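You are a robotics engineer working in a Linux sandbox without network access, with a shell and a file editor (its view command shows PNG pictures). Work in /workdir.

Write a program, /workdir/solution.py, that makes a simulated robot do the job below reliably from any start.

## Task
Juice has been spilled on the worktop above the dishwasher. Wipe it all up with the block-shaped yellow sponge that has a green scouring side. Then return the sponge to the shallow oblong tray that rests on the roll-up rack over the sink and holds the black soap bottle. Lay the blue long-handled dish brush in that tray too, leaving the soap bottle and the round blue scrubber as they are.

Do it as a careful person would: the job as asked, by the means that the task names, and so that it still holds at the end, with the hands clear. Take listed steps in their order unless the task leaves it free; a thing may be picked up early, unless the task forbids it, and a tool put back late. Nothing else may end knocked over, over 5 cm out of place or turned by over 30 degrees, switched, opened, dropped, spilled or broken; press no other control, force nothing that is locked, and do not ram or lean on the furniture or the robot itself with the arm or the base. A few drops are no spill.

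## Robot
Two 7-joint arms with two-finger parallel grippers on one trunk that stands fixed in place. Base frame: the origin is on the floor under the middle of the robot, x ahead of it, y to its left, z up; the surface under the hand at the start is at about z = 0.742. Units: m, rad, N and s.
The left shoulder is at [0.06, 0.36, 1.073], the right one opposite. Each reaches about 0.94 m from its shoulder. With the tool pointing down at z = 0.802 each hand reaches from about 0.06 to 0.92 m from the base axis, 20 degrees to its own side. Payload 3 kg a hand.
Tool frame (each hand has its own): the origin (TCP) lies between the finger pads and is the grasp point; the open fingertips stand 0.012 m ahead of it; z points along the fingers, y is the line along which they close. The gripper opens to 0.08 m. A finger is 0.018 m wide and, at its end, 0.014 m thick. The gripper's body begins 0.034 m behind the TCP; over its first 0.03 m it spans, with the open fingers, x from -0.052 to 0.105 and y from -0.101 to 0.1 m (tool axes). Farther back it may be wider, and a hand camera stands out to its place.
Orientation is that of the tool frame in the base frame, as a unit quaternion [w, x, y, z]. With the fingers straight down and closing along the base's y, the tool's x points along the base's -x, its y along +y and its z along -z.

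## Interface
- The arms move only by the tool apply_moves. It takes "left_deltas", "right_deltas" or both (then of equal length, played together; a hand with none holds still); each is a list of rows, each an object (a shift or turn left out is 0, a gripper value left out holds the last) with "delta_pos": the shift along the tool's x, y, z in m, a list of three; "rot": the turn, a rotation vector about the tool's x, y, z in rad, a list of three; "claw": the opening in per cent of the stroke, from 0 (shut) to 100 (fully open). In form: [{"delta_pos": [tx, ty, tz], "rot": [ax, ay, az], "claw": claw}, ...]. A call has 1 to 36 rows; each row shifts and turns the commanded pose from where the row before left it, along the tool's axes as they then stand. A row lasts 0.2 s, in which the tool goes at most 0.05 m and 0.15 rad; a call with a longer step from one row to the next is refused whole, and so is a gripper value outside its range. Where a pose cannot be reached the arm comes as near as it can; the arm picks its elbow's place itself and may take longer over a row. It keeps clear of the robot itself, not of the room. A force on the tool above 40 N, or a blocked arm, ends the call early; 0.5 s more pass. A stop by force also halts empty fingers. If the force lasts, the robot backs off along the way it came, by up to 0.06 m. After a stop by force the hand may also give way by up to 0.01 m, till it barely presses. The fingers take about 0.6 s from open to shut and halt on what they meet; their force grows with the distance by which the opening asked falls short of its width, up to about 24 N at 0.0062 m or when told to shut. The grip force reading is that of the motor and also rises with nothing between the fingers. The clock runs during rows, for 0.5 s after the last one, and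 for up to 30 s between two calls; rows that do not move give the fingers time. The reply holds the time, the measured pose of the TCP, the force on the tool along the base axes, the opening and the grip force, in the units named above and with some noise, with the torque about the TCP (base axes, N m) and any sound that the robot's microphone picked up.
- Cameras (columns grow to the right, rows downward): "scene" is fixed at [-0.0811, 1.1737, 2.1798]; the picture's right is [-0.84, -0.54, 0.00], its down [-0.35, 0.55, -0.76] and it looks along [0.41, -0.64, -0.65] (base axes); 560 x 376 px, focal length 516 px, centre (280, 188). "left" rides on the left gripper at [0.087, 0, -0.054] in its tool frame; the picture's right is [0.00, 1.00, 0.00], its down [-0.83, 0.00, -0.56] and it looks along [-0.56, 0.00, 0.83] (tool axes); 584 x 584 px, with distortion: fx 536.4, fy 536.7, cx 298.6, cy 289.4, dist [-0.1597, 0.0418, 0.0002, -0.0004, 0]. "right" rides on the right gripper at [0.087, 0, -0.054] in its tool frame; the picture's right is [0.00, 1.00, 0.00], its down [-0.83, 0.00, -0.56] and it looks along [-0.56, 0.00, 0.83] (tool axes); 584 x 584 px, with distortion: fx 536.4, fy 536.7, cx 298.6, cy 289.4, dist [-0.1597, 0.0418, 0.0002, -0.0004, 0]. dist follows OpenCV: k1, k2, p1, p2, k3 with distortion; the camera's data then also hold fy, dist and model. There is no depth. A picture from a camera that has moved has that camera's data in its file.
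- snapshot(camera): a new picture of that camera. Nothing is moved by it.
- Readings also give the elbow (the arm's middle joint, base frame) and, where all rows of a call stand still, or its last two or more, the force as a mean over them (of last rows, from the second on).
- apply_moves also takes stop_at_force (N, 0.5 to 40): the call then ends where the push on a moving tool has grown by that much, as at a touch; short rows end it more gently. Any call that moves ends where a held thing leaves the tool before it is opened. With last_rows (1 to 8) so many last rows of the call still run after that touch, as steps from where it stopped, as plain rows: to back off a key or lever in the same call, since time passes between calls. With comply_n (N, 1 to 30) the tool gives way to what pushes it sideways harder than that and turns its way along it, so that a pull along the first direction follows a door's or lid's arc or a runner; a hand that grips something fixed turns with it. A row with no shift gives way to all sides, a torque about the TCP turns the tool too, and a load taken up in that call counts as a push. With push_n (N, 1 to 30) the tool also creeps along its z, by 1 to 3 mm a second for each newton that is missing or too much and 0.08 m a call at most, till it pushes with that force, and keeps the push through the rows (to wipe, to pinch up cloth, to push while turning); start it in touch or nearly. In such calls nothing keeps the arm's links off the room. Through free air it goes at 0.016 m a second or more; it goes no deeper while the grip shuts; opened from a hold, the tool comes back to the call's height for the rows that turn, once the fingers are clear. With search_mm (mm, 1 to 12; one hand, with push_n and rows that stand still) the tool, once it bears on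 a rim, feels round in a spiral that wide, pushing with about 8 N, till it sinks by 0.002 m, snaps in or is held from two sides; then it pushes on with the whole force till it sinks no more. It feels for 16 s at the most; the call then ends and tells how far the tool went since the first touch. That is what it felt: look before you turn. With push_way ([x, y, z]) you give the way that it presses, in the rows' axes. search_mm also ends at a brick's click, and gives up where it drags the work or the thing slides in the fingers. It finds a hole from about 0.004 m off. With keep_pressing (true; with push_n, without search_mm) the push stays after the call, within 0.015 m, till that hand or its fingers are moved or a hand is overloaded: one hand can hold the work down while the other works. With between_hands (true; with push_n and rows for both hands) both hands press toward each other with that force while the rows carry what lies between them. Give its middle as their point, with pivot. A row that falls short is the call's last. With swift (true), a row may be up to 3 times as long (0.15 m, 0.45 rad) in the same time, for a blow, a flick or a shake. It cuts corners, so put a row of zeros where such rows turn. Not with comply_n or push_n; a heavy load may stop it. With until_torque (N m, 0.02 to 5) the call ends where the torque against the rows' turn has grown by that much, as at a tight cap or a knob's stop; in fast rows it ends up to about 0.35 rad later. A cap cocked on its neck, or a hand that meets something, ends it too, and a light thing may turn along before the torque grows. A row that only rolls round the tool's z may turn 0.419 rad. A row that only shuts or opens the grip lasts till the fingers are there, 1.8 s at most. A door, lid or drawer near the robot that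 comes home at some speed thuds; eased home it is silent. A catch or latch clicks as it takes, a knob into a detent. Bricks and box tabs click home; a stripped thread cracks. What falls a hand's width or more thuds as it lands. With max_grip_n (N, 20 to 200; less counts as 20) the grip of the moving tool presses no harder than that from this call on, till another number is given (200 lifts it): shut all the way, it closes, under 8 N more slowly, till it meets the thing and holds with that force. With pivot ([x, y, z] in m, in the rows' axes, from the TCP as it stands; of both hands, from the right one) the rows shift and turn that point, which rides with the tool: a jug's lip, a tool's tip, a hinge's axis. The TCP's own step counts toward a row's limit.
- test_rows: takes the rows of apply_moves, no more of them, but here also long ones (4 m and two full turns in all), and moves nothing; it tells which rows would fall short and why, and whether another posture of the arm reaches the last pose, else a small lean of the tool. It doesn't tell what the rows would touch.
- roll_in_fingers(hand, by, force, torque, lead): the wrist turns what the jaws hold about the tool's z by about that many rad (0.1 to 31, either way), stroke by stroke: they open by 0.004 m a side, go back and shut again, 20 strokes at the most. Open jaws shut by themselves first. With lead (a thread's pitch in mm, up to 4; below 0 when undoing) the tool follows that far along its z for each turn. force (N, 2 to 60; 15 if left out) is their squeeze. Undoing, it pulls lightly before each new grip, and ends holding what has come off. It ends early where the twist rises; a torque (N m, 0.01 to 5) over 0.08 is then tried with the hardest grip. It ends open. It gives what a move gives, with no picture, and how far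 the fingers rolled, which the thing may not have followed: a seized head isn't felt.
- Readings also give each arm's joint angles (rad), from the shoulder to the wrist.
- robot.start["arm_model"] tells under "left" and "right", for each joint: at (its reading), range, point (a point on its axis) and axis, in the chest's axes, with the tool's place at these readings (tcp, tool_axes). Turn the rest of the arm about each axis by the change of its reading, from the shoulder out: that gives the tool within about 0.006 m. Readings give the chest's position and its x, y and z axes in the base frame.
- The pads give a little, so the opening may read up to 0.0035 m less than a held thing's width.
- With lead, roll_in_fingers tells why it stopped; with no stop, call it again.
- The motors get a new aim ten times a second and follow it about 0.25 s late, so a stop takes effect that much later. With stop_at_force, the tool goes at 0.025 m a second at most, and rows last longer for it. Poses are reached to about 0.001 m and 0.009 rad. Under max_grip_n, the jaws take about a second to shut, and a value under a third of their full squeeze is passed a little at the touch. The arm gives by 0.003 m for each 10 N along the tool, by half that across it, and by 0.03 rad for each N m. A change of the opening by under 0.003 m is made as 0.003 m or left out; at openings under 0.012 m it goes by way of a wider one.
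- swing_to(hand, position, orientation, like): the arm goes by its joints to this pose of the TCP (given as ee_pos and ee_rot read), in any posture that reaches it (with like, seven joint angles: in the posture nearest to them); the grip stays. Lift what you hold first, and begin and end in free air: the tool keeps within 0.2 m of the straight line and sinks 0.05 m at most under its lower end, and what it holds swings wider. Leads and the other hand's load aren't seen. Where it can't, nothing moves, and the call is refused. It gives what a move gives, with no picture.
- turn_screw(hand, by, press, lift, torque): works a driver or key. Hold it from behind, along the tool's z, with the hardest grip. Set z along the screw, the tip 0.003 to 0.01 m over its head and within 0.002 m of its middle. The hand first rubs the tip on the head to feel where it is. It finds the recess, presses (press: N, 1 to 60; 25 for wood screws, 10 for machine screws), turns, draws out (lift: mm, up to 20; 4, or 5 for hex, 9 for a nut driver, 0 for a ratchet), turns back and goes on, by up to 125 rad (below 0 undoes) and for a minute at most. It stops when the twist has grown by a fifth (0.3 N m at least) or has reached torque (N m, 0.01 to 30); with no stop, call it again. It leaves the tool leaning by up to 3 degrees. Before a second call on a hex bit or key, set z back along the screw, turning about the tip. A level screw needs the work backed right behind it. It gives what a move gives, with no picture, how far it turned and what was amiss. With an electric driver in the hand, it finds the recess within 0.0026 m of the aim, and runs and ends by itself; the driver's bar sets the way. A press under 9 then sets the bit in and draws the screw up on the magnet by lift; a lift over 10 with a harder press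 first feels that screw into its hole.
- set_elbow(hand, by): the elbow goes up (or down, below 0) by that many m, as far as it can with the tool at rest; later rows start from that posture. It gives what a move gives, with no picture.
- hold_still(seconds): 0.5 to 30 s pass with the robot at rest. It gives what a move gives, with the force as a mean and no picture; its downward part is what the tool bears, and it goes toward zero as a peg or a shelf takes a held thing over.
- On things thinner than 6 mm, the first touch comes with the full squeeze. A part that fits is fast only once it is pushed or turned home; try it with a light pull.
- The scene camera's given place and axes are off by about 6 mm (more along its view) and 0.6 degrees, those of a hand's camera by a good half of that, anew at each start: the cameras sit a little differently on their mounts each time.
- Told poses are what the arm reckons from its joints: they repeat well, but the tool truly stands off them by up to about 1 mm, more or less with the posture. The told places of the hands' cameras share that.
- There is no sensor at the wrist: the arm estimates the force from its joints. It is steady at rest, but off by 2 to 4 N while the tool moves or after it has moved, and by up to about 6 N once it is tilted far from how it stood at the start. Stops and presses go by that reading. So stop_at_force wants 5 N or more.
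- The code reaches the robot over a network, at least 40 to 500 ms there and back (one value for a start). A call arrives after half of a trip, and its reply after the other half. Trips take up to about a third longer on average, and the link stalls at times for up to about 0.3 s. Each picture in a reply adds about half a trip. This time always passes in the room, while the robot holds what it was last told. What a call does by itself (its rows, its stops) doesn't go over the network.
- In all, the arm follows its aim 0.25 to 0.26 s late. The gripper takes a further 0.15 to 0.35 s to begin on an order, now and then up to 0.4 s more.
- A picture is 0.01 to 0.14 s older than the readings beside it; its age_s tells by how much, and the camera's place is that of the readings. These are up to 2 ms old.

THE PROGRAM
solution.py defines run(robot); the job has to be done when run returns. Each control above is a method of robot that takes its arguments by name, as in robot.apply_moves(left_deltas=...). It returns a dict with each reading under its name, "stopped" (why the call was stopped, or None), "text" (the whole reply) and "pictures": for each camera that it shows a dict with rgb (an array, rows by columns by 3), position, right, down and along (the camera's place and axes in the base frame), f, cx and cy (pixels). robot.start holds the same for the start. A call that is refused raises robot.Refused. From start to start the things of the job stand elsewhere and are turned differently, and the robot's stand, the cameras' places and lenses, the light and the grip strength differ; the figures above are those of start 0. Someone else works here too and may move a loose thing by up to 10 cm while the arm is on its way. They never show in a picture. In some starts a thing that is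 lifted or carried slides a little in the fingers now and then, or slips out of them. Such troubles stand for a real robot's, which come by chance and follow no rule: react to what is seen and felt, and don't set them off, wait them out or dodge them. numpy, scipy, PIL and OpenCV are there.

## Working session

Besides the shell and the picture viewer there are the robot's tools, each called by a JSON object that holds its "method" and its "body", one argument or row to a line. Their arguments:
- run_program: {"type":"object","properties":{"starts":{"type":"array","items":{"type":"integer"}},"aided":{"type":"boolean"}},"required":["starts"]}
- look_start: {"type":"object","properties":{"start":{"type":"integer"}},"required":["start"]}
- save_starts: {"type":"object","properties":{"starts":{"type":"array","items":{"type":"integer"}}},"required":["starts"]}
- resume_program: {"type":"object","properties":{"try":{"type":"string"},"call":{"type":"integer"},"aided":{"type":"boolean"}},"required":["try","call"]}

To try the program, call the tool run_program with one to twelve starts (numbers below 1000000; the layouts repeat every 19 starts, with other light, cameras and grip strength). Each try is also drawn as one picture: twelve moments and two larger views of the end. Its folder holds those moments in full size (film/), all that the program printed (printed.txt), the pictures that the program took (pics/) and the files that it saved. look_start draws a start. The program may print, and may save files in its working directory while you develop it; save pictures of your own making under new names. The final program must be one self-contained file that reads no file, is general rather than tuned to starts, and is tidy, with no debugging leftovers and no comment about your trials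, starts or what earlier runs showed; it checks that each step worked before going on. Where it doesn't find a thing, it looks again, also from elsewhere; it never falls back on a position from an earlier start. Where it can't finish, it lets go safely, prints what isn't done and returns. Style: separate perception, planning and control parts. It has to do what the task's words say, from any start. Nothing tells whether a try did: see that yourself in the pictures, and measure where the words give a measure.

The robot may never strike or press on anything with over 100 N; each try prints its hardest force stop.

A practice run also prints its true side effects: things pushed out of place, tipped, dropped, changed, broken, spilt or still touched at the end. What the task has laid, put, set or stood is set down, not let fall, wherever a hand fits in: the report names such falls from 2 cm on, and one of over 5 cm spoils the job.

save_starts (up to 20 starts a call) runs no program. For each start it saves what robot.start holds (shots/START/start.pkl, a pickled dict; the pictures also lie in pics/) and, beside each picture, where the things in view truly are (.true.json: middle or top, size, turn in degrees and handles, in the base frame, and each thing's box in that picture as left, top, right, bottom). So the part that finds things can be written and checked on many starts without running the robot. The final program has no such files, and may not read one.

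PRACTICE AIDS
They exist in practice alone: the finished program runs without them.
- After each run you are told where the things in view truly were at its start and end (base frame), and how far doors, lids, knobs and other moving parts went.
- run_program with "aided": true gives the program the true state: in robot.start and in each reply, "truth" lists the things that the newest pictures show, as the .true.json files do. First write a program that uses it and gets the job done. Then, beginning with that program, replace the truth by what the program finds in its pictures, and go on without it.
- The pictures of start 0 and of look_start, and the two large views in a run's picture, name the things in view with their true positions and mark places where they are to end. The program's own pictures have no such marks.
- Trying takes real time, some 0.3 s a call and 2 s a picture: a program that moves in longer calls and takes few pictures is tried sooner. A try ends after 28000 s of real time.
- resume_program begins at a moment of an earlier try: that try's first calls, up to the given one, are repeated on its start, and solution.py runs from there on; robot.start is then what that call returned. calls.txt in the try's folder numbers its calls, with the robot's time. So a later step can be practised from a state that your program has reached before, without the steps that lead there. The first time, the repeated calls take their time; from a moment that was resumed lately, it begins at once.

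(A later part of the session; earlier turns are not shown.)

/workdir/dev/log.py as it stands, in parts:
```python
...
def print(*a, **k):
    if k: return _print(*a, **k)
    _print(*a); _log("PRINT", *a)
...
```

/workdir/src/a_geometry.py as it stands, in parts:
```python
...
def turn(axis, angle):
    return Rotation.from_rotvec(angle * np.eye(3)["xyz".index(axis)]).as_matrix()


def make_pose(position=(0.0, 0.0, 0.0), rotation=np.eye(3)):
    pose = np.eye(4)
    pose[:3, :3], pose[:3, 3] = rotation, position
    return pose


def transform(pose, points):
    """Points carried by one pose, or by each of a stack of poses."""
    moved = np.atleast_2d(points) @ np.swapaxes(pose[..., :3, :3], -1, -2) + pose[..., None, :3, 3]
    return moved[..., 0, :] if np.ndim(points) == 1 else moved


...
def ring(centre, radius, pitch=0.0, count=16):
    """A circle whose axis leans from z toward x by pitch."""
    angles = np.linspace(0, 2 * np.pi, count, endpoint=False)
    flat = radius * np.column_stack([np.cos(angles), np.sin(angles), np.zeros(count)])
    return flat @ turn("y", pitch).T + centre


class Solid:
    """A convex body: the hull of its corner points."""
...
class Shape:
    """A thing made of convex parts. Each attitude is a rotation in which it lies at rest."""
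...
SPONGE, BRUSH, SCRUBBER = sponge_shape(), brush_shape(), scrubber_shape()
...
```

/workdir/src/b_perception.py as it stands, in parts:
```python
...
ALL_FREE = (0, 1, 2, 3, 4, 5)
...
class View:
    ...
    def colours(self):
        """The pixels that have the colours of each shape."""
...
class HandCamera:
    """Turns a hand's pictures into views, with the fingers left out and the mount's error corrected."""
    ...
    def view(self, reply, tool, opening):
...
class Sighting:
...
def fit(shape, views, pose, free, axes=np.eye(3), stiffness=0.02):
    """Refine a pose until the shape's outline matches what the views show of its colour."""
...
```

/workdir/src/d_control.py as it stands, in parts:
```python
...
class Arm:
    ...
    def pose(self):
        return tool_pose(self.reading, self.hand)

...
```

{"method": "run_program", "body": {
  "starts": [183,185,188,187,180,174,179,172],
  "aided": true
}}

```text
start 183: the program ran to its end; ended at 235 s after 129 calls; force stops 0; side effects: none; picture: runs/015_start183/film.png
truly, at the start (base frame, m): sponge middle [0.58, 0.3, 0.929]; sponge tray top [0.757, -0.203, 0.932], turned -90.0 degrees; dish brush middle [0.742, 0.011, 0.94], turned -36.0 degrees; rack rod middle [0.703, -0.202, 0.925], turned to -0.0 degrees (shut 0.0, open 42.0); rack rod middle [0.703, -0.217, 0.925], turned to -0.0 degrees (shut 0.0, open 42.0); rack rod middle [0.703, -0.187, 0.925], turned to 0.0 degrees (shut 0.0, open 42.0); rack rod middle [0.703, -0.232, 0.925], turned to 0.0 degrees (shut 0.0, open 42.0); scrubber grip middle [0.778, -0.188, 1.0], turned -78.0 degrees; rack rod middle [0.703, -0.172, 0.925], turned to 0.0 degrees (shut 0.0, open 42.0); rack rod middle [0.703, -0.247, 0.925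], turned to -0.0 degrees (shut 0.0, open 42.0); rack rod middle [0.703, -0.157, 0.925], turned to 0.0 degrees (shut 0.0, open 42.0); rack rod middle [0.703, -0.262, 0.925], turned to 0.0 degrees (shut 0.0, open 42.0); rack rod middle [0.703, -0.142, 0.925], turned to -0.0 degrees (shut 0.0, open 42.0); rack rod middle [0.703, -0.278, 0.925], turned to -0.0 degrees (shut 0.0, open 42.0); rack rod middle [0.703, -0.127, 0.925], turned to -0.0 degrees (shut 0.0, open 42.0); rack rod middle [0.703, -0.293, 0.925], turned to -0.0 degrees (shut 0.0, open 42.0)
truly, at the end (base frame, m): sponge middle [0.647, -0.182, 0.946]; sponge tray top [0.757, -0.203, 0.932], turned -90.0 degrees; dish brush middle [0.706, -0.257, 0.958], turned 179.0 degrees; pull-down spray head middle [0.741, -0.506, 1.174], slid to -0.0 (shut 0.0, open 0.058); roll-up drying rack middle [0.703, -0.338, 0.924], turned -90.0 degrees; rack rod middle [0.703, -0.293, 0.925], turned to -0.0 degrees (shut 0.0, open 42.0); rack rod middle [0.703, -0.278, 0.925], turned to -0.0 degrees (shut 0.0, open 42.0); rack rod middle [0.703, -0.262, 0.925], turned to 0.0 degrees (shut 0.0, open 42.0); rack rod middle [0.703, -0.247, 0.925], turned to -0.0 degrees (shut 0.0, open 42.0); rack rod middle [0.703, -0.232, 0.925], turned to -0.0 degrees (shut 0.0, open 42.0)
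truly, parts that move: rack rod turns from 0 (shut) to 42 (open) degrees: -0 at the start, -0 to -0 on the way, 0 at the end; rack rod turns from 0 (shut) to 42 (open) degrees: -0 at the start, -0 to -0 on the way, 0 at the end; rack rod turns from 0 (shut) to 42 (open) degrees: 0 at the start, 0 to 0 on the way, -0 at the end; rack rod turns from 0 (shut) to 42 (open) degrees: 0 at the start, 0 to 0 on the way, -0 at the end; rack rod turns from 0 (shut) to 42 (open) degrees: 0 at the start, 0 to 0 on the way, 0 at the end; rack rod turns from 0 (shut) to 42 (open) degrees: -0 at the start, -0 to -0 on the way, -0 at the end; rack rod turns from 0 (shut) to 42 (open) degrees: 0 at the start, 0 to 0 on the way, 0 at the end; rack rod turns from 0 (shut) to 42 (open) degrees: 0 at the start, 0 to 0 on the way, 0 at the end
done: the juice is wiped up, sponge and brush lie in the tray

start 185: the program ran to its end; ended at 199 s after 129 calls; force stops 0; side effects: none; picture: runs/015_start185/film.png
truly, at the start (base frame, m): sponge middle [0.53, 0.3, 0.929]; dish brush middle [0.593, 0.028, 0.94], turned 74.0 degrees; scrubber grip middle [0.728, -0.188, 1.0], turned -78.0 degrees; soap pump middle [0.842, -0.216, 1.147], slid to -0.0 (shut 0.0, open 0.011); pot scrubber middle [0.728, -0.188, 0.953]; rack rod middle [0.653, -0.187, 0.925], turned to 0.0 degrees (shut 0.0, open 42.0); rack rod middle [0.653, -0.172, 0.925], turned to 0.0 degrees (shut 0.0, open 42.0); rack rod middle [0.653, -0.202, 0.925], turned to -0.0 degrees (shut 0.0, open 42.0); rack rod middle [0.653, -0.157, 0.925], turned to 0.0 degrees (shut 0.0, open 42.0); rack rod middle [0.653, -0.217, 0.925], turned to -0.0 degrees (shut 0.0, open 42.0); rack rod middle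 [0.653, -0.142, 0.925], turned to -0.0 degrees (shut 0.0, open 42.0); rack rod middle [0.653, -0.232, 0.925], turned to 0.0 degrees (shut 0.0, open 42.0); rack rod middle [0.653, -0.127, 0.925], turned to -0.0 degrees (shut 0.0, open 42.0); rack rod middle [0.653, -0.247, 0.925], turned to -0.0 degrees (shut 0.0, open 42.0); sponge tray middle [0.707, -0.203, 0.938], turned -88.0 degrees; rack rod middle [0.653, -0.111, 0.925], turned to 0.0 degrees (shut 0.0, open 42.0)
truly, at the end (base frame, m): sponge middle [0.596, -0.181, 0.946]; dish brush middle [0.656, -0.255, 0.958], turned 172.0 degrees; pull-down spray head middle [0.691, -0.506, 1.174], slid to -0.0 (shut 0.0, open 0.058); roll-up drying rack middle [0.653, -0.338, 0.924], turned -90.0 degrees; rack rod middle [0.653, -0.293, 0.925], turned to -0.0 degrees (shut 0.0, open 42.0); rack rod middle [0.653, -0.278, 0.925], turned to 0.0 degrees (shut 0.0, open 42.0); rack rod middle [0.653, -0.262, 0.925], turned to -0.0 degrees (shut 0.0, open 42.0); tap spout middle [0.813, -0.506, 1.251], turned to 0.0 degrees (shut 0.0, open 35.0); rack rod middle [0.653, -0.247, 0.925], turned to -0.0 degrees (shut 0.0, open 42.0); rack rod middle [0.653, -0.232, 0.925], turned to -0.0 degrees (shut 0.0, open 42.0); rack rod middle [0.653, -0.217, 0.925], turned to 0.0 degrees (shut 0.0, open 42.0); paper towel roll middle [0.816, 0.512, 1.062], turned -90.0 degrees; scrubber grip middle [0.728, -0.188, 1.0], turned -78.0 degrees
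truly, parts that move: soap pump slides from 0 (shut) to 11 (open) mm: -0 at the start, -0 to -0 on the way, -0 at the end; rack rod turns from 0 (shut) to 42 (open) degrees: 0 at the start, 0 to 0 on the way, -0 at the end; rack rod turns from 0 (shut) to 42 (open) degrees: 0 at the start, 0 to 0 on the way, 0 at the end; rack rod turns from 0 (shut) to 42 (open) degrees: -0 at the start, -0 to -0 on the way, 0 at the end; rack rod turns from 0 (shut) to 42 (open) degrees: 0 at the start, 0 to 0 on the way, 0 at the end; rack rod turns from 0 (shut) to 42 (open) degrees: -0 at the start, -0 to -0 on the way, 0 at the end; rack rod turns from 0 (shut) to 42 (open) degrees: -0 at the start, -0 to -0 on the way, -0 at the end; rack rod turns from 0 (shut) to 42 (open) degrees: 0 at the start, 0 to 0 on the way, -0 at the end
done: the juice is wiped up, sponge and brush lie in the tray

start 188: the program ran to its end; ended at 181 s after 125 calls; force stops 0; side effects: none; picture: runs/015_start188/film.png
truly, at the start (base frame, m): sponge middle [0.58, 0.3, 0.929]; sponge tray top [0.757, -0.203, 0.932], turned -90.0 degrees; dish brush middle [0.839, -0.007, 0.94], turned 163.0 degrees; rack rod middle [0.703, -0.232, 0.925], turned to 0.0 degrees (shut 0.0, open 42.0); rack rod middle [0.703, -0.217, 0.925], turned to -0.0 degrees (shut 0.0, open 42.0); rack rod middle [0.703, -0.247, 0.925], turned to -0.0 degrees (shut 0.0, open 42.0); rack rod middle [0.703, -0.202, 0.925], turned to -0.0 degrees (shut 0.0, open 42.0); rack rod middle [0.703, -0.262, 0.925], turned to 0.0 degrees (shut 0.0, open 42.0); rack rod middle [0.703, -0.187, 0.925], turned to 0.0 degrees (shut 0.0, open 42.0); rack rod middle [0.703, -0.278, 0.925], turned to -0.0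 degrees (shut 0.0, open 42.0); rack rod middle [0.703, -0.172, 0.925], turned to 0.0 degrees (shut 0.0, open 42.0); rack rod middle [0.703, -0.293, 0.925], turned to -0.0 degrees (shut 0.0, open 42.0); rack rod middle [0.703, -0.157, 0.925], turned to 0.0 degrees (shut 0.0, open 42.0); rack rod middle [0.703, -0.142, 0.925], turned to -0.0 degrees (shut 0.0, open 42.0); scrubber grip middle [0.778, -0.188, 1.0], turned -78.0 degrees; rack rod middle [0.703, -0.127, 0.925], turned to -0.0 degrees (shut 0.0, open 42.0)
truly, at the end (base frame, m): sponge middle [0.653, -0.177, 0.946]; dish brush middle [0.711, -0.259, 0.958], turned 172.0 degrees; pull-down spray head middle [0.741, -0.506, 1.174], slid to -0.0 (shut 0.0, open 0.058); roll-up drying rack middle [0.703, -0.338, 0.924], turned -90.0 degrees; rack rod middle [0.703, -0.293, 0.925], turned to -0.0 degrees (shut 0.0, open 42.0); rack rod middle [0.703, -0.278, 0.925], turned to -0.0 degrees (shut 0.0, open 42.0); rack rod middle [0.703, -0.262, 0.925], turned to 0.0 degrees (shut 0.0, open 42.0); rack rod middle [0.703, -0.247, 0.925], turned to -0.0 degrees (shut 0.0, open 42.0); rack rod middle [0.703, -0.232, 0.925], turned to -0.0 degrees (shut 0.0, open 42.0); rack rod middle [0.703, -0.217, 0.925], turned to 0.0 degrees (shut 0.0, open 42.0)
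truly, parts that move: rack rod turns from 0 (shut) to 42 (open) degrees: 0 at the start, 0 to 0 on the way, -0 at the end; rack rod turns from 0 (shut) to 42 (open) degrees: -0 at the start, -0 to -0 on the way, 0 at the end; rack rod turns from 0 (shut) to 42 (open) degrees: -0 at the start, -0 to -0 on the way, -0 at the end; rack rod turns from 0 (shut) to 42 (open) degrees: -0 at the start, -0 to -0 on the way, -0 at the end; rack rod turns from 0 (shut) to 42 (open) degrees: 0 at the start, 0 to 0 on the way, 0 at the end; rack rod turns from 0 (shut) to 42 (open) degrees: 0 at the start, 0 to 0 on the way, -0 at the end; rack rod turns from 0 (shut) to 42 (open) degrees: -0 at the start, -0 to -0 on the way, -0 at the end; rack rod turns from 0 (shut) to 42 (open) degrees: 0 at the start, 0 to 0 on the way, 0 at the end
done: the juice is wiped up, sponge and brush lie in the tray

start 187: the program ran to its end; ended at 221 s after 129 calls; force stops 0; side effects: none; picture: runs/015_start187/film.png
truly, at the start (base frame, m): sponge middle [0.58, 0.3, 0.929]; sponge tray top [0.757, -0.203, 0.932], turned -90.0 degrees; dish brush middle [0.699, 0.094, 0.94], turned -138.0 degrees; rack rod middle [0.703, -0.232, 0.925], turned to 0.0 degrees (shut 0.0, open 42.0); rack rod middle [0.703, -0.217, 0.925], turned to -0.0 degrees (shut 0.0, open 42.0); rack rod middle [0.703, -0.247, 0.925], turned to -0.0 degrees (shut 0.0, open 42.0); rack rod middle [0.703, -0.202, 0.925], turned to -0.0 degrees (shut 0.0, open 42.0); rack rod middle [0.703, -0.262, 0.925], turned to 0.0 degrees (shut 0.0, open 42.0); rack rod middle [0.703, -0.187, 0.925], turned to 0.0 degrees (shut 0.0, open 42.0); rack rod middle [0.703, -0.278, 0.925], turned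 to -0.0 degrees (shut 0.0, open 42.0); rack rod middle [0.703, -0.172, 0.925], turned to 0.0 degrees (shut 0.0, open 42.0); rack rod middle [0.703, -0.293, 0.925], turned to -0.0 degrees (shut 0.0, open 42.0); rack rod middle [0.703, -0.157, 0.925], turned to 0.0 degrees (shut 0.0, open 42.0); rack rod middle [0.703, -0.142, 0.925], turned to -0.0 degrees (shut 0.0, open 42.0); rack rod middle [0.703, -0.127, 0.925], turned to -0.0 degrees (shut 0.0, open 42.0); rack rod middle [0.703, -0.111, 0.925], turned to 0.0 degrees (shut 0.0, open 42.0)
truly, at the end (base frame, m): sponge middle [0.651, -0.179, 0.946]; dish brush middle [0.705, -0.258, 0.958], turned 173.0 degrees; roll-up drying rack middle [0.703, -0.338, 0.924], turned -90.0 degrees; rack rod middle [0.703, -0.293, 0.925], turned to -0.0 degrees (shut 0.0, open 42.0); rack rod middle [0.703, -0.278, 0.925], turned to -0.0 degrees (shut 0.0, open 42.0); rack rod middle [0.703, -0.262, 0.925], turned to 0.0 degrees (shut 0.0, open 42.0); rack rod middle [0.703, -0.247, 0.925], turned to -0.0 degrees (shut 0.0, open 42.0); rack rod middle [0.703, -0.232, 0.925], turned to -0.0 degrees (shut 0.0, open 42.0)
truly, parts that move: rack rod turns from 0 (shut) to 42 (open) degrees: 0 at the start, 0 to 0 on the way, -0 at the end; rack rod turns from 0 (shut) to 42 (open) degrees: -0 at the start, -0 to -0 on the way, 0 at the end; rack rod turns from 0 (shut) to 42 (open) degrees: -0 at the start, -0 to -0 on the way, -0 at the end; rack rod turns from 0 (shut) to 42 (open) degrees: -0 at the start, -0 to -0 on the way, -0 at the end; rack rod turns from 0 (shut) to 42 (open) degrees: 0 at the start, 0 to 0 on the way, 0 at the end; rack rod turns from 0 (shut) to 42 (open) degrees: 0 at the start, 0 to 0 on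 the way, -0 at the end; rack rod turns from 0 (shut) to 42 (open) degrees: -0 at the start, -0 to -0 on the way, -0 at the end; rack rod turns from 0 (shut) to 42 (open) degrees: 0 at the start, 0 to 0 on the way, 0 at the end
done: the juice is wiped up, sponge and brush lie in the tray

start 180: the program ran to its end; ended at 195 s after 127 calls; force stops 0; side effects: none; picture: runs/015_start180/film.png
truly, at the start (base frame, m): sponge middle [0.58, 0.3, 0.929]; sponge tray top [0.757, -0.203, 0.932], turned -90.0 degrees; dish brush middle [0.803, 0.222, 0.94], turned -157.0 degrees; rack rod middle [0.703, -0.262, 0.925], turned to 0.0 degrees (shut 0.0, open 42.0); rack rod middle [0.703, -0.278, 0.925], turned to -0.0 degrees (shut 0.0, open 42.0); rack rod middle [0.703, -0.247, 0.925], turned to -0.0 degrees (shut 0.0, open 42.0); rack rod middle [0.703, -0.293, 0.925], turned to -0.0 degrees (shut 0.0, open 42.0); rack rod middle [0.703, -0.232, 0.925], turned to 0.0 degrees (shut 0.0, open 42.0); rack rod middle [0.703, -0.217, 0.925], turned to -0.0 degrees (shut 0.0, open 42.0); rack rod middle [0.703, -0.202, 0.925], turned to -0.0 degrees (shut 0.0, open 42.0); rack rod middle [0.703, -0.187, 0.925], turned to 0.0 degrees (shut 0.0, open 42.0); roll-up drying rack middle [0.703, -0.338, 0.924], turned -90.0 degrees; rack rod middle [0.703, -0.172, 0.925], turned to 0.0 degrees (shut 0.0, open 42.0); rack rod middle [0.703, -0.157, 0.925], turned to 0.0 degrees (shut 0.0, open 42.0); scrubber grip middle [0.778, -0.188, 1.0], turned -78.0 degrees; rack rod middle [0.703, -0.142, 0.925], turned to -0.0 degrees (shut 0.0, open 42.0)
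truly, at the end (base frame, m): sponge middle [0.652, -0.179, 0.946]; dish brush middle [0.707, -0.253, 0.958], turned -180.0 degrees; pull-down spray head middle [0.741, -0.506, 1.174], slid to -0.0 (shut 0.0, open 0.058); roll-up drying rack middle [0.703, -0.338, 0.924], turned -90.0 degrees; rack rod middle [0.703, -0.293, 0.925], turned to -0.0 degrees (shut 0.0, open 42.0); rack rod middle [0.703, -0.278, 0.925], turned to -0.0 degrees (shut 0.0, open 42.0); rack rod middle [0.703, -0.262, 0.925], turned to 0.0 degrees (shut 0.0, open 42.0); rack rod middle [0.703, -0.247, 0.925], turned to -0.0 degrees (shut 0.0, open 42.0); rack rod middle [0.703, -0.232, 0.925], turned to -0.0 degrees (shut 0.0, open 42.0)
truly, parts that move: rack rod turns from 0 (shut) to 42 (open) degrees: 0 at the start, 0 to 0 on the way, 0 at the end; rack rod turns from 0 (shut) to 42 (open) degrees: -0 at the start, -0 to -0 on the way, -0 at the end; rack rod turns from 0 (shut) to 42 (open) degrees: -0 at the start, -0 to -0 on the way, -0 at the end; rack rod turns from 0 (shut) to 42 (open) degrees: -0 at the start, -0 to -0 on the way, -0 at the end; rack rod turns from 0 (shut) to 42 (open) degrees: 0 at the start, 0 to 0 on the way, -0 at the end; rack rod turns from 0 (shut) to 42 (open) degrees: -0 at the start, -0 to -0 on the way, 0 at the end; rack rod turns from 0 (shut) to 42 (open) degrees: -0 at the start, -0 to -0 on the way, -0 at the end; rack rod turns from 0 (shut) to 42 (open) degrees: 0 at the start, 0 to 0 on the way, -0 at the end
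done: the juice is wiped up, sponge and brush lie in the tray

start 174: the program ran to its end; ended at 306 s after 191 calls; force stops 0; side effects: none; picture: runs/015_start174/film.png
truly, at the start (base frame, m): sponge middle [0.58, 0.3, 0.929]; sponge tray top [0.757, -0.203, 0.932], turned -90.0 degrees; dish brush middle [0.721, 0.192, 0.94], turned 108.0 degrees; rack rod middle [0.703, -0.127, 0.925], turned to -0.0 degrees (shut 0.0, open 42.0); rack rod middle [0.703, -0.111, 0.925], turned to 0.0 degrees (shut 0.0, open 42.0); rack rod middle [0.703, -0.142, 0.925], turned to -0.0 degrees (shut 0.0, open 42.0); rack rod middle [0.703, -0.096, 0.925], turned to -0.0 degrees (shut 0.0, open 42.0); rack rod middle [0.703, -0.157, 0.925], turned to 0.0 degrees (shut 0.0, open 42.0); rack rod middle [0.703, -0.172, 0.925], turned to 0.0 degrees (shut 0.0, open 42.0); rack rod middle [0.703, -0.187, 0.925], turned to 0.0 degrees (shut 0.0, open 42.0); rack rod middle [0.703, -0.202, 0.925], turned to -0.0 degrees (shut 0.0, open 42.0); scrubber grip middle [0.778, -0.188, 1.0], turned -78.0 degrees; rack rod middle [0.703, -0.217, 0.925], turned to -0.0 degrees (shut 0.0, open 42.0); rack rod middle [0.703, -0.232, 0.925], turned to 0.0 degrees (shut 0.0, open 42.0); rack rod middle [0.703, -0.247, 0.925], turned to -0.0 degrees (shut 0.0, open 42.0); rack rod middle [0.703, -0.262, 0.925], turned to 0.0 degrees (shut 0.0, open 42.0)
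truly, at the end (base frame, m): sponge middle [0.646, -0.182, 0.946]; dish brush middle [0.709, -0.261, 0.958], turned 174.0 degrees; roll-up drying rack middle [0.703, -0.338, 0.924], turned -90.0 degrees; rack rod middle [0.703, -0.293, 0.925], turned to -0.0 degrees (shut 0.0, open 42.0); rack rod middle [0.703, -0.278, 0.925], turned to -0.0 degrees (shut 0.0, open 42.0); rack rod middle [0.703, -0.262, 0.925], turned to 0.0 degrees (shut 0.0, open 42.0); rack rod middle [0.703, -0.247, 0.925], turned to -0.0 degrees (shut 0.0, open 42.0); rack rod middle [0.703, -0.232, 0.925], turned to -0.0 degrees (shut 0.0, open 42.0); rack rod middle [0.703, -0.217, 0.925], turned to 0.0 degrees (shut 0.0, open 42.0)
truly, parts that move: rack rod turns from 0 (shut) to 42 (open) degrees: -0 at the start, -0 to -0 on the way, -0 at the end; rack rod turns from 0 (shut) to 42 (open) degrees: 0 at the start, 0 to 0 on the way, 0 at the end; rack rod turns from 0 (shut) to 42 (open) degrees: -0 at the start, -0 to -0 on the way, -0 at the end; rack rod turns from 0 (shut) to 42 (open) degrees: -0 at the start, -0 to -0 on the way, -0 at the end; rack rod turns from 0 (shut) to 42 (open) degrees: 0 at the start, 0 to 0 on the way, 0 at the end; rack rod turns from 0 (shut) to 42 (open) degrees: 0 at the start, 0 to 0 on the way, 0 at the end; rack rod turns from 0 (shut) to 42 (open) degrees: 0 at the start, 0 to 0 on the way, -0 at the end; rack rod turns from 0 (shut) to 42 (open) degrees: -0 at the start, -0 to -0 on the way, -0 at the end
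trying again: the left arm was stopped in row 3 (left hand): the held thing left the tool; the commanded pose is now the measured one
trying again: the right arm was stopped in row 5 (right hand): the held thing left the tool; the commanded pose is now the measured one
done: the juice is wiped up, sponge and brush lie in the tray

start 179: the program ran to its end; ended at 191 s after 128 calls; force stops 0; side effects: none; picture: runs/015_start179/film.png
truly, at the start (base frame, m): sponge middle [0.58, 0.35, 0.929]; dish brush middle [0.759, 0.382, 0.94], turned -150.0 degrees; soap pump middle [0.892, -0.166, 1.147], slid to -0.0 (shut 0.0, open 0.011); scrubber grip middle [0.778, -0.138, 1.0], turned -78.0 degrees; pot scrubber middle [0.778, -0.138, 0.953]; rack rod middle [0.703, -0.167, 0.925], turned to -0.0 degrees (shut 0.0, open 42.0); rack rod middle [0.703, -0.152, 0.925], turned to -0.0 degrees (shut 0.0, open 42.0); rack rod middle [0.703, -0.182, 0.925], turned to 0.0 degrees (shut 0.0, open 42.0); rack rod middle [0.703, -0.137, 0.925], turned to 0.0 degrees (shut 0.0, open 42.0); rack rod middle [0.703, -0.197, 0.925], turned to -0.0 degrees (shut 0.0, open 42.0); rack rod middle [0.703, -0.122, 0.925], turned to 0.0 degrees (shut 0.0, open 42.0); rack rod middle [0.703, -0.212, 0.925], turned to 0.0 degrees (shut 0.0, open 42.0); sponge tray middle [0.757, -0.153, 0.938], turned -88.0 degrees; rack rod middle [0.703, -0.107, 0.925], turned to 0.0 degrees (shut 0.0, open 42.0); rack rod middle [0.703, -0.228, 0.925], turned to -0.0 degrees (shut 0.0, open 42.0); rack rod middle [0.703, -0.092, 0.925], turned to -0.0 degrees (shut 0.0, open 42.0)
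truly, at the end (base frame, m): sponge middle [0.651, -0.129, 0.946]; dish brush middle [0.706, -0.207, 0.958], turned 178.0 degrees; pull-down spray head middle [0.741, -0.456, 1.174], slid to -0.0 (shut 0.0, open 0.058); roll-up drying rack middle [0.703, -0.288, 0.924], turned -90.0 degrees; rack rod middle [0.703, -0.243, 0.925], turned to -0.0 degrees (shut 0.0, open 42.0); rack rod middle [0.703, -0.228, 0.925], turned to -0.0 degrees (shut 0.0, open 42.0); tap spout middle [0.863, -0.456, 1.251], turned to 0.0 degrees (shut 0.0, open 35.0)
truly, parts that move: soap pump slides from 0 (shut) to 11 (open) mm: -0 at the start, -0 to -0 on the way, -0 at the end; rack rod turns from 0 (shut) to 42 (open) degrees: -0 at the start, -0 to -0 on the way, 0 at the end; rack rod turns from 0 (shut) to 42 (open) degrees: -0 at the start, -0 to -0 on the way, -0 at the end; rack rod turns from 0 (shut) to 42 (open) degrees: 0 at the start, 0 to 0 on the way, -0 at the end; rack rod turns from 0 (shut) to 42 (open) degrees: 0 at the start, 0 to 0 on the way, -0 at the end; rack rod turns from 0 (shut) to 42 (open) degrees: -0 at the start, -0 to -0 on the way, -0 at the end; rack rod turns from 0 (shut) to 42 (open) degrees: 0 at the start, 0 to 0 on the way, 0 at the end; rack rod turns from 0 (shut) to 42 (open) degrees: 0 at the start, 0 to 0 on the way, 0 at the end
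done: the juice is wiped up, sponge and brush lie in the tray

start 172: the program ran to its end; ended at 215 s after 128 calls; force stops 0; side effects: none; picture: runs/015_start172/film.png
truly, at the start (base frame, m): sponge middle [0.58, 0.3, 0.929]; sponge tray top [0.757, -0.203, 0.932], turned -90.0 degrees; dish brush middle [0.84, 0.295, 0.94], turned -139.0 degrees; scrubber grip middle [0.778, -0.188, 1.0], turned -78.0 degrees; rack rod middle [0.703, -0.232, 0.925], turned to 0.0 degrees (shut 0.0, open 42.0); rack rod middle [0.703, -0.247, 0.925], turned to -0.0 degrees (shut 0.0, open 42.0); rack rod middle [0.703, -0.217, 0.925], turned to -0.0 degrees (shut 0.0, open 42.0); rack rod middle [0.703, -0.262, 0.925], turned to 0.0 degrees (shut 0.0, open 42.0); rack rod middle [0.703, -0.202, 0.925], turned to -0.0 degrees (shut 0.0, open 42.0); rack rod middle [0.703, -0.278, 0.925], turned to -0.0 degrees (shut 0.0, open 42.0); rack rod middle [0.703, -0.187, 0.925], turned to 0.0 degrees (shut 0.0, open 42.0); rack rod middle [0.703, -0.293, 0.925], turned to -0.0 degrees (shut 0.0, open 42.0); rack rod middle [0.703, -0.172, 0.925], turned to 0.0 degrees (shut 0.0, open 42.0); rack rod middle [0.703, -0.157, 0.925], turned to 0.0 degrees (shut 0.0, open 42.0); rack rod middle [0.703, -0.142, 0.925], turned to -0.0 degrees (shut 0.0, open 42.0); pot scrubber middle [0.778, -0.188, 0.953]
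truly, at the end (base frame, m): sponge middle [0.648, -0.182, 0.946]; dish brush middle [0.706, -0.258, 0.958], turned 178.0 degrees; pull-down spray head middle [0.741, -0.506, 1.174], slid to -0.0 (shut 0.0, open 0.058); roll-up drying rack middle [0.703, -0.338, 0.924], turned -90.0 degrees; rack rod middle [0.703, -0.293, 0.925], turned to -0.0 degrees (shut 0.0, open 42.0); rack rod middle [0.703, -0.278, 0.925], turned to -0.0 degrees (shut 0.0, open 42.0); rack rod middle [0.703, -0.262, 0.925], turned to 0.0 degrees (shut 0.0, open 42.0); rack rod middle [0.703, -0.247, 0.925], turned to -0.0 degrees (shut 0.0, open 42.0); rack rod middle [0.703, -0.232, 0.925], turned to -0.0 degrees (shut 0.0, open 42.0)
truly, parts that move: rack rod turns from 0 (shut) to 42 (open) degrees: 0 at the start, 0 to 0 on the way, -0 at the end; rack rod turns from 0 (shut) to 42 (open) degrees: -0 at the start, -0 to -0 on the way, -0 at the end; rack rod turns from 0 (shut) to 42 (open) degrees: -0 at the start, -0 to -0 on the way, 0 at the end; rack rod turns from 0 (shut) to 42 (open) degrees: 0 at the start, 0 to 0 on the way, 0 at the end; rack rod turns from 0 (shut) to 42 (open) degrees: -0 at the start, -0 to -0 on the way, -0 at the end; rack rod turns from 0 (shut) to 42 (open) degrees: -0 at the start, -0 to -0 on the way, -0 at the end; rack rod turns from 0 (shut) to 42 (open) degrees: 0 at the start, 0 to 0 on the way, 0 at the end; rack rod turns from 0 (shut) to 42 (open) degrees: -0 at the start, -0 to -0 on the way, -0 at the end
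done: the juice is wiped up, sponge and brush lie in the tray
```

```bash
cd /workdir; grep -h "PLAN\|PRINT\|SLID True\|LOOK_FOR\|left the tool\|settle [ds]\|  fit" runs/015_start174/log.txt | cut -c1-150; for s in 183 185 188 187 180 179 172; do echo == $s $(grep -c "SLID True" runs/015_start$s/log.txt); grep -h "PLAN\|SURVEY" runs/015_start$s/log.txt | cut -c1-140; done
```

```text
   7.2   settle scrubber m 0.95 at [ 0.778 -0.189  0.969] yaw 107 tilt 0 bottom 0.9293
  23.5   settle dish brush m 0.85 at [0.697 0.267 0.945] yaw -71 tilt 0 bottom 0.9123 ERR [ 0.9 -0.2 -3. ] yaw 0.6
  29.6   settle sponge m 0.97 at [0.581 0.299 0.926] yaw 93 tilt 0 bottom 0.9123 ERR [ 1.4 -0.8 -2.7] yaw 0.6
  29.6 PLAN sponge left site [0.    0.    0.011] tilt/yaw [-0.    -0.15  -1.526] goal [0.593 0.017 0.928] -150 cost 2.7 strokes 6
  36.9   fit sponge m 0.96 at [0.579 0.299 0.926] yaw 92 tilt 0 bottom 0.9123 ERR [-1.4 -1.2 -2.7] yaw 0.2
  39.2   fit sponge m 0.94 at [0.579 0.298 0.926] yaw 92 tilt 0 bottom 0.9123 ERR [-1.5 -1.7 -2.7] yaw 0.3
  44.5   fit sponge m 0.98 at [0.578 0.3   0.93 ] yaw 92 tilt 1 bottom 0.9147 ERR [0.4 0.2 0.7] yaw 0.3
  78.7   fit sponge m 0.95 at [0.521 0.02  0.927] yaw -179 tilt 0 bottom 0.9130 ERR [-0.4 -1.4 -1.8] yaw 88.6
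  78.7 HAS_SLID True
  80.5   fit sponge m 0.98 at [0.52  0.018 0.953] yaw -179 tilt 0 bottom 0.9387 ERR [-0.4 -0.5 -0.1] yaw 88.6
  80.5 HAS_SLID True
 102.3   settle sponge m 0.99 at [0.593 0.016 0.928] yaw 31 tilt 0 bottom 0.9140 ERR [-0.4 -0.8 -1. ] yaw -60.7
 107.8 LOOK_FOR_JUICE (0.0, None)
 107.8 PLAN sponge right site [0.    0.    0.007] tilt/yaw [0.    0.    0.546] goal [ 0.645 -0.183  0.943] 2 cost 1.3 strokes 0
 115.9   fit sponge m 0.97 at [0.592 0.017 0.928] yaw 31 tilt 0 bottom 0.9140 ERR [-1.1 -0.3 -1. ] yaw -61.3
 118.3   fit sponge m 0.97 at [0.593 0.016 0.928] yaw 31 tilt 0 bottom 0.9140 ERR [-0.4 -1.1 -1. ] yaw -60.8
 123.2    mv r 1  [0.5914, 0.0171, 0.935] F [-2.4, 1.1, 5.4] w 0.0435 6.4 stopped in row 1 (right hand): the held thing left the tool; the commanded p
 123.2   fit sponge m 0.98 at [0.591 0.017 0.93 ] yaw 31 tilt 1 bottom 0.9150 ERR [-1.1 -1.2  1.1] yaw -61.1
 144.1   settle sponge m 0.98 at [ 0.646 -0.183  0.945] yaw -179 tilt 0 bottom 0.9310 ERR [-0.2 -0.9 -1. ] yaw 89.2
 144.1 PLAN dish brush left site [0.007 0.    0.046] tilt/yaw [-0.075 -0.391 -2.13 ] goal [ 0.62  -0.252  0.929] -5 cost 3.8 strokes 0
 153.2   fit dish brush m 0.88 at [0.695 0.268 0.945] yaw -77 tilt 0 bottom 0.9123 ERR [-7.9 -0.7 -3. ] yaw -4.8
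 155.7   fit dish brush m 0.91 at [0.696 0.269 0.945] yaw -82 tilt 0 bottom 0.9123 ERR [-13.9  -1.1  -3. ] yaw -9.6
 161.5   fit dish brush m 0.91 at [0.695 0.268 0.944] yaw -77 tilt 0 bottom 0.9118 ERR [-9.3  0.  -4.2] yaw -4.8
 163.5    mv l 3  [0.6954, 0.2643, 1.0061] F [-1.5, -1.7, 0.6] w 0.044 0.1 stopped in row 3 (left hand): the held thing left the tool; the commanded p
 163.5 PRINT trying again: the left arm was stopped in row 3 (left hand): the held thing left the tool; the commanded pose is now the measured one
 176.4   settle dish brush m 0.87 at [0.74  0.27  0.947] yaw -76 tilt 0 bottom 0.9140 ERR [-0.5  0.8 -1.4] yaw 1.0
 176.4 PLAN dish brush left site [0.007 0.    0.046] tilt/yaw [ 0.    -0.057 -1.327] goal [0.68  0.017 0.914] 0 cost 4.4 strokes 0
 182.7   fit dish brush m 0.88 at [0.74  0.271 0.947] yaw -77 tilt 0 bottom 0.9140 ERR [-1.7  1.3 -1.4] yaw 0.2
 185.1   fit dish brush m 0.89 at [0.74  0.272 0.947] yaw -78 tilt 0 bottom 0.9140 ERR [-3.9  2.  -1.4] yaw -1.1
 190.9   fit dish brush m 0.92 at [0.74  0.272 0.944] yaw -77 tilt 0 bottom 0.9114 ERR [-0.3  2.  -4.2] yaw -0.7
 213.2   settle dish brush m 0.87 at [0.683 0.019 0.947] yaw -0 tilt 0 bottom 0.9140 ERR [-2.6  0.  -1.4] yaw -0.1
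 213.2 PLAN dish brush right site [0.007 0.    0.046] tilt/yaw [ 0.053 -0.073  0.593] goal [ 0.623 -0.252  0.929] -5 cost 2.1 strokes 0
 223.1   fit dish brush m 0.87 at [0.683 0.018 0.947] yaw 1 tilt 0 bottom 0.9140 ERR [-3.3  1.  -1.4] yaw 1.3
 225.5   fit dish brush m 0.87 at [0.683 0.017 0.947] yaw 2 tilt 0 bottom 0.9140 ERR [-3.5  0.6 -1.4] yaw 1.5
 231.2   fit dish brush m 0.93 at [0.683 0.018 0.945] yaw 1 tilt 0 bottom 0.9126 ERR [-4.  -0.5 -2.7] yaw 0.3
 235.2    mv r 6  [0.5769, 0.0037, 1.0055] F [1.1, 0.8, 0.8] w 0.044 0.0 stopped in row 5 (right hand): the held thing left the tool; the commanded po
 235.2 PRINT trying again: the right arm was stopped in row 5 (right hand): the held thing left the tool; the commanded pose is now the measured one
 245.9   settle dish brush m 0.88 at [ 0.621 -0.013  0.947] yaw 2 tilt 0 bottom 0.9140 ERR [-2.8 -0.6 -1.4] yaw 0.6
 245.9 PLAN dish brush right site [0.007 0.    0.046] tilt/yaw [ 0.053 -0.073  0.624] goal [ 0.623 -0.252  0.929] -5 cost 2.1 strokes 0
 250.5   fit dish brush m 0.88 at [ 0.621 -0.013  0.947] yaw 2 tilt 0 bottom 0.9140 ERR [-3.1  0.1 -1.4] yaw 1.4
 252.9   fit dish brush m 0.88 at [ 0.621 -0.013  0.947] yaw 2 tilt 0 bottom 0.9140 ERR [-3.2 -0.8 -1.4] yaw 0.6
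 258.5   fit dish brush m 0.92 at [ 0.621 -0.013  0.945] yaw 3 tilt 0 bottom 0.9119 ERR [-3.   1.  -3.2] yaw 0.6
 283.7   settle dish brush m 0.86 at [ 0.627 -0.255  0.964] yaw -6 tilt 0 bottom 0.9310 ERR [-3.6 -1.3 -2.4] yaw 0.4
 289.1   settle scrubber m 0.95 at [ 0.778 -0.189  0.969] yaw 110 tilt 0 bottom 0.9293
 296.1   settle sponge m 0.98 at [ 0.646 -0.182  0.943] yaw -179 tilt 0 bottom 0.9293 ERR [ 0.4 -0.5 -2.7] yaw 89.1
 302.4 LOOK_FOR_JUICE (0.0, None)
 305.9 PRINT done: the juice is wiped up, sponge and brush lie in the tray
== 183 3
  33.3 SURVEY (array([0.909, 0.916]), None, 63.6, array([0.482, 0.056, 0.909]), array([0.566, 0.166, 0.909]))
  33.3 PLAN sponge left site [0.    0.    0.011] tilt/yaw [ 0.     0.    -1.529] goal [0.472 0.016 0.927] 150 cost 2.6 strokes 6
 114.6 PLAN sponge right site [0.    0.    0.007] tilt/yaw [ 0.     0.    -0.509] goal [ 0.644 -0.183  0.94 ] 1 cost 1.5 strokes 0
 155.5 PLAN dish brush right site [0.007 0.    0.046] tilt/yaw [0.053 0.227 3.117] goal [ 0.622 -0.255  0.926] -3 cost 4.8 strokes 0
== 185 2
  27.5 SURVEY (array([0.912, 0.915]), array([0.816, 0.514, 0.912]), 62.92, array([0.429, 0.059, 0.912]), array([0.515, 0.167, 0.912]))
  27.5 PLAN sponge left site [0.    0.    0.011] tilt/yaw [ 0.     0.    -1.533] goal [0.453 0.259 0.927] 180 cost 2.8 strokes 6
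  99.3 PLAN sponge right site [0.    0.    0.007] tilt/yaw [0.    0.    0.016] goal [ 0.595 -0.181  0.943] 1 cost 1.6 strokes 0
 137.1 PLAN dish brush right site [0.007 0.    0.046] tilt/yaw [0.    0.057 1.311] goal [ 0.57  -0.251  0.929] -5 cost 2.6 strokes 0
== 188 1
  28.1 SURVEY (array([0.912, 0.915]), array([0.866, 0.531, 0.912]), 61.88, array([0.477, 0.056, 0.912]), array([0.561, 0.162, 0.912]))
  28.1 PLAN sponge left site [0.    0.    0.007] tilt/yaw [ 0.     0.    -1.532] goal [0.473 0.018 0.927] 150 cost 2.8 strokes 6
  92.6 PLAN sponge right site [0.    0.    0.007] tilt/yaw [ 0.     0.    -0.513] goal [ 0.652 -0.179  0.943] -178 cost 1.6 strokes 0
 125.0 PLAN dish brush right site [0.007 0.    0.046] tilt/yaw [ 0.074 -0.242  0.571] goal [ 0.627 -0.248  0.929] -5 cost 1.8 strokes 0
== 187 2
  32.0 SURVEY (array([0.912, 0.916]), None, 64.84, array([0.477, 0.056, 0.912]), array([0.565, 0.166, 0.912]))
  32.0 PLAN sponge left site [0.    0.    0.011] tilt/yaw [ 0.     0.    -1.535] goal [0.471 0.226 0.928] -150 cost 2.8 strokes 6
 112.0 PLAN sponge right site [0.    0.    0.007] tilt/yaw [0.    0.    0.545] goal [ 0.65  -0.18   0.943] -179 cost 1.7 strokes 0
 155.2 PLAN dish brush right site [0.007 0.    0.046] tilt/yaw [ 0.053 -0.073  1.318] goal [ 0.621 -0.249  0.928] -6 cost 2.2 strokes 0
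== 180 2
  28.0 SURVEY (array([0.91 , 0.915]), array([0.866, 0.506, 0.91 ]), 64.28, array([0.479, 0.059, 0.91 ]), array([0.565, 0.167, 0.91 ]))
  28.0 PLAN sponge left site [0.    0.    0.011] tilt/yaw [ 0.     0.    -1.537] goal [0.623 0.017 0.927] 180 cost 2.2 strokes 6
  98.5 PLAN sponge right site [0.    0.    0.007] tilt/yaw [0.    0.    0.013] goal [ 0.651 -0.18   0.941] -179 cost 1.5 strokes 0
 130.8 PLAN dish brush left site [0.007 0.    0.046] tilt/yaw [-0.075 -0.391 -0.498] goal [ 0.62  -0.253  0.927] -5 cost 3.3 strokes 0
== 179 2
  26.2 SURVEY (array([0.911, 0.914]), array([0.868, 0.556, 0.911]), 61.160000000000004, array([0.478, 0.111, 0.911]), array([0.562, 0.217, 0
  26.2 PLAN sponge left site [0.    0.    0.011] tilt/yaw [-0.     0.15   1.599] goal [0.622 0.067 0.927] 0 cost 2.5 strokes 6
  95.0 PLAN sponge right site [0.    0.    0.007] tilt/yaw [ 0.     0.    -0.006] goal [ 0.651 -0.13   0.942] -179 cost 1.5 strokes 0
 127.7 PLAN dish brush left site [0.007 0.    0.046] tilt/yaw [-0.074 -0.242 -0.362] goal [ 0.62  -0.202  0.928] -5 cost 3.1 strokes 0
== 172 2
  31.4 SURVEY (array([0.914, 0.915]), None, 60.36, array([0.476, 0.061, 0.914]), array([0.56 , 0.167, 0.914]))
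  31.4 PLAN sponge left site [0.    0.    0.007] tilt/yaw [ 0.     0.    -1.548] goal [0.624 0.017 0.928] 180 cost 2.2 strokes 6
 107.1 PLAN sponge right site [0.    0.    0.007] tilt/yaw [0.    0.    0.008] goal [ 0.646 -0.183  0.945] 1 cost 1.3 strokes 0
 143.6 PLAN dish brush left site [0.007 0.    0.046] tilt/yaw [-0.075 -0.391 -0.179] goal [ 0.618 -0.255  0.93 ] -5 cost 3.6 strokes 0
```

```bash
cd /workdir; cat > dev/t_scr.py <<'E'
import sys,pickle,glob
exec(open('src/a_geometry.py').read()+open('src/b_perception.py').read())
np.set_printoptions(precision=1,suppress=True,linewidth=200)
def load(run,n):
    pic,tool,op,errs,hand,tr=pickle.load(open(f'{run}/v{n:02d}.pkl','rb')); c=HandCamera(hand); c.errors=list(errs)
    return c.view({'pictures':{hand:pic}},tool,op),tr
runs=sorted(glob.glob('runs/01[235]_start*')); data=[]
for r in runs:
    vs=[load(r,n)[0] for n in (3,4)]
    tr=[t for n in (1,2,5,6) for t in load(r,n)[1] if t['name']=='sponge'][0]
    data.append((vs,np.array(tr['centre'])-[0.58,0.35,0.929]+[0.778,-0.138,0.932]))
def shape(r0,r1,h,lw,lh):
    body = Solid(ring((0, 0, 0), r0, count=24), ring((0, 0, h), r1, count=24))
    loop = Solid([(x, y, z) for y in (-lw, lw) for side in (-1, 1) for x, z in ((0.047 * side, 0.05), (0.045 * side, lh-0.019), (0.028 * side, lh))])
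    return Shape("scrubber", [body, loop], (0, 0, 0.04), period=np.pi)
for p in eval(sys.argv[1]):
    S=shape(*p); out=[]
    for vs,c in data:
        for v in vs: v.colours[S]=v.colours[SCRUBBER]
        f=max((fit(S,vs,make_pose(c,turn('z',y)),ALL_FREE) for y in (1.78,)),key=Sighting.merit)
        out.append([*(transform(f.pose,S.core)-c-S.core)*1e3,100*f.match,np.degrees(np.arccos(f.pose[2,2]))])
    print(p,np.mean(out,0),np.std(out,0))
E
python3 dev/t_scr.py "[(.05,.054,.048,.008,.094),(.05,.053,.048,.008,.094),(.05,.053,.048,.008,.098)]" & python3 dev/t_scr.py "[(.049,.053,.046,.008,.094),(.051,.053,.044,.008,.094),(.05,.053,.044,.010,.09)]"; wait
```

```text
(0.05, 0.054, 0.048, 0.008, 0.094) [ 1.  -1.1 -2.8 95.9  3.6] [0.5 1.  1.6 0.4 1. ]
(0.05, 0.053, 0.048, 0.008, 0.094) [-0.  -1.6 -1.4 96.   4.6] [0.5 0.9 1.6 0.3 1. ]
(0.05, 0.053, 0.048, 0.008, 0.098) [ 0.4 -1.5 -3.2 95.4  7.6] [0.6 0.9 1.9 0.4 1.9]
(0.049, 0.053, 0.046, 0.008, 0.094) [-1.3 -1.7 -0.4 95.6  4.8] [0.6 0.9 1.4 0.3 0.6]
(0.051, 0.053, 0.044, 0.008, 0.094) [-0.8 -1.7  0.9 95.8  6.8] [0.5 0.9 1.7 0.4 1.2]
(0.05, 0.053, 0.044, 0.01, 0.09) [-1.4 -1.7  1.4 95.8  4.1] [0.6 0.8 1.4 0.3 0.7]
```

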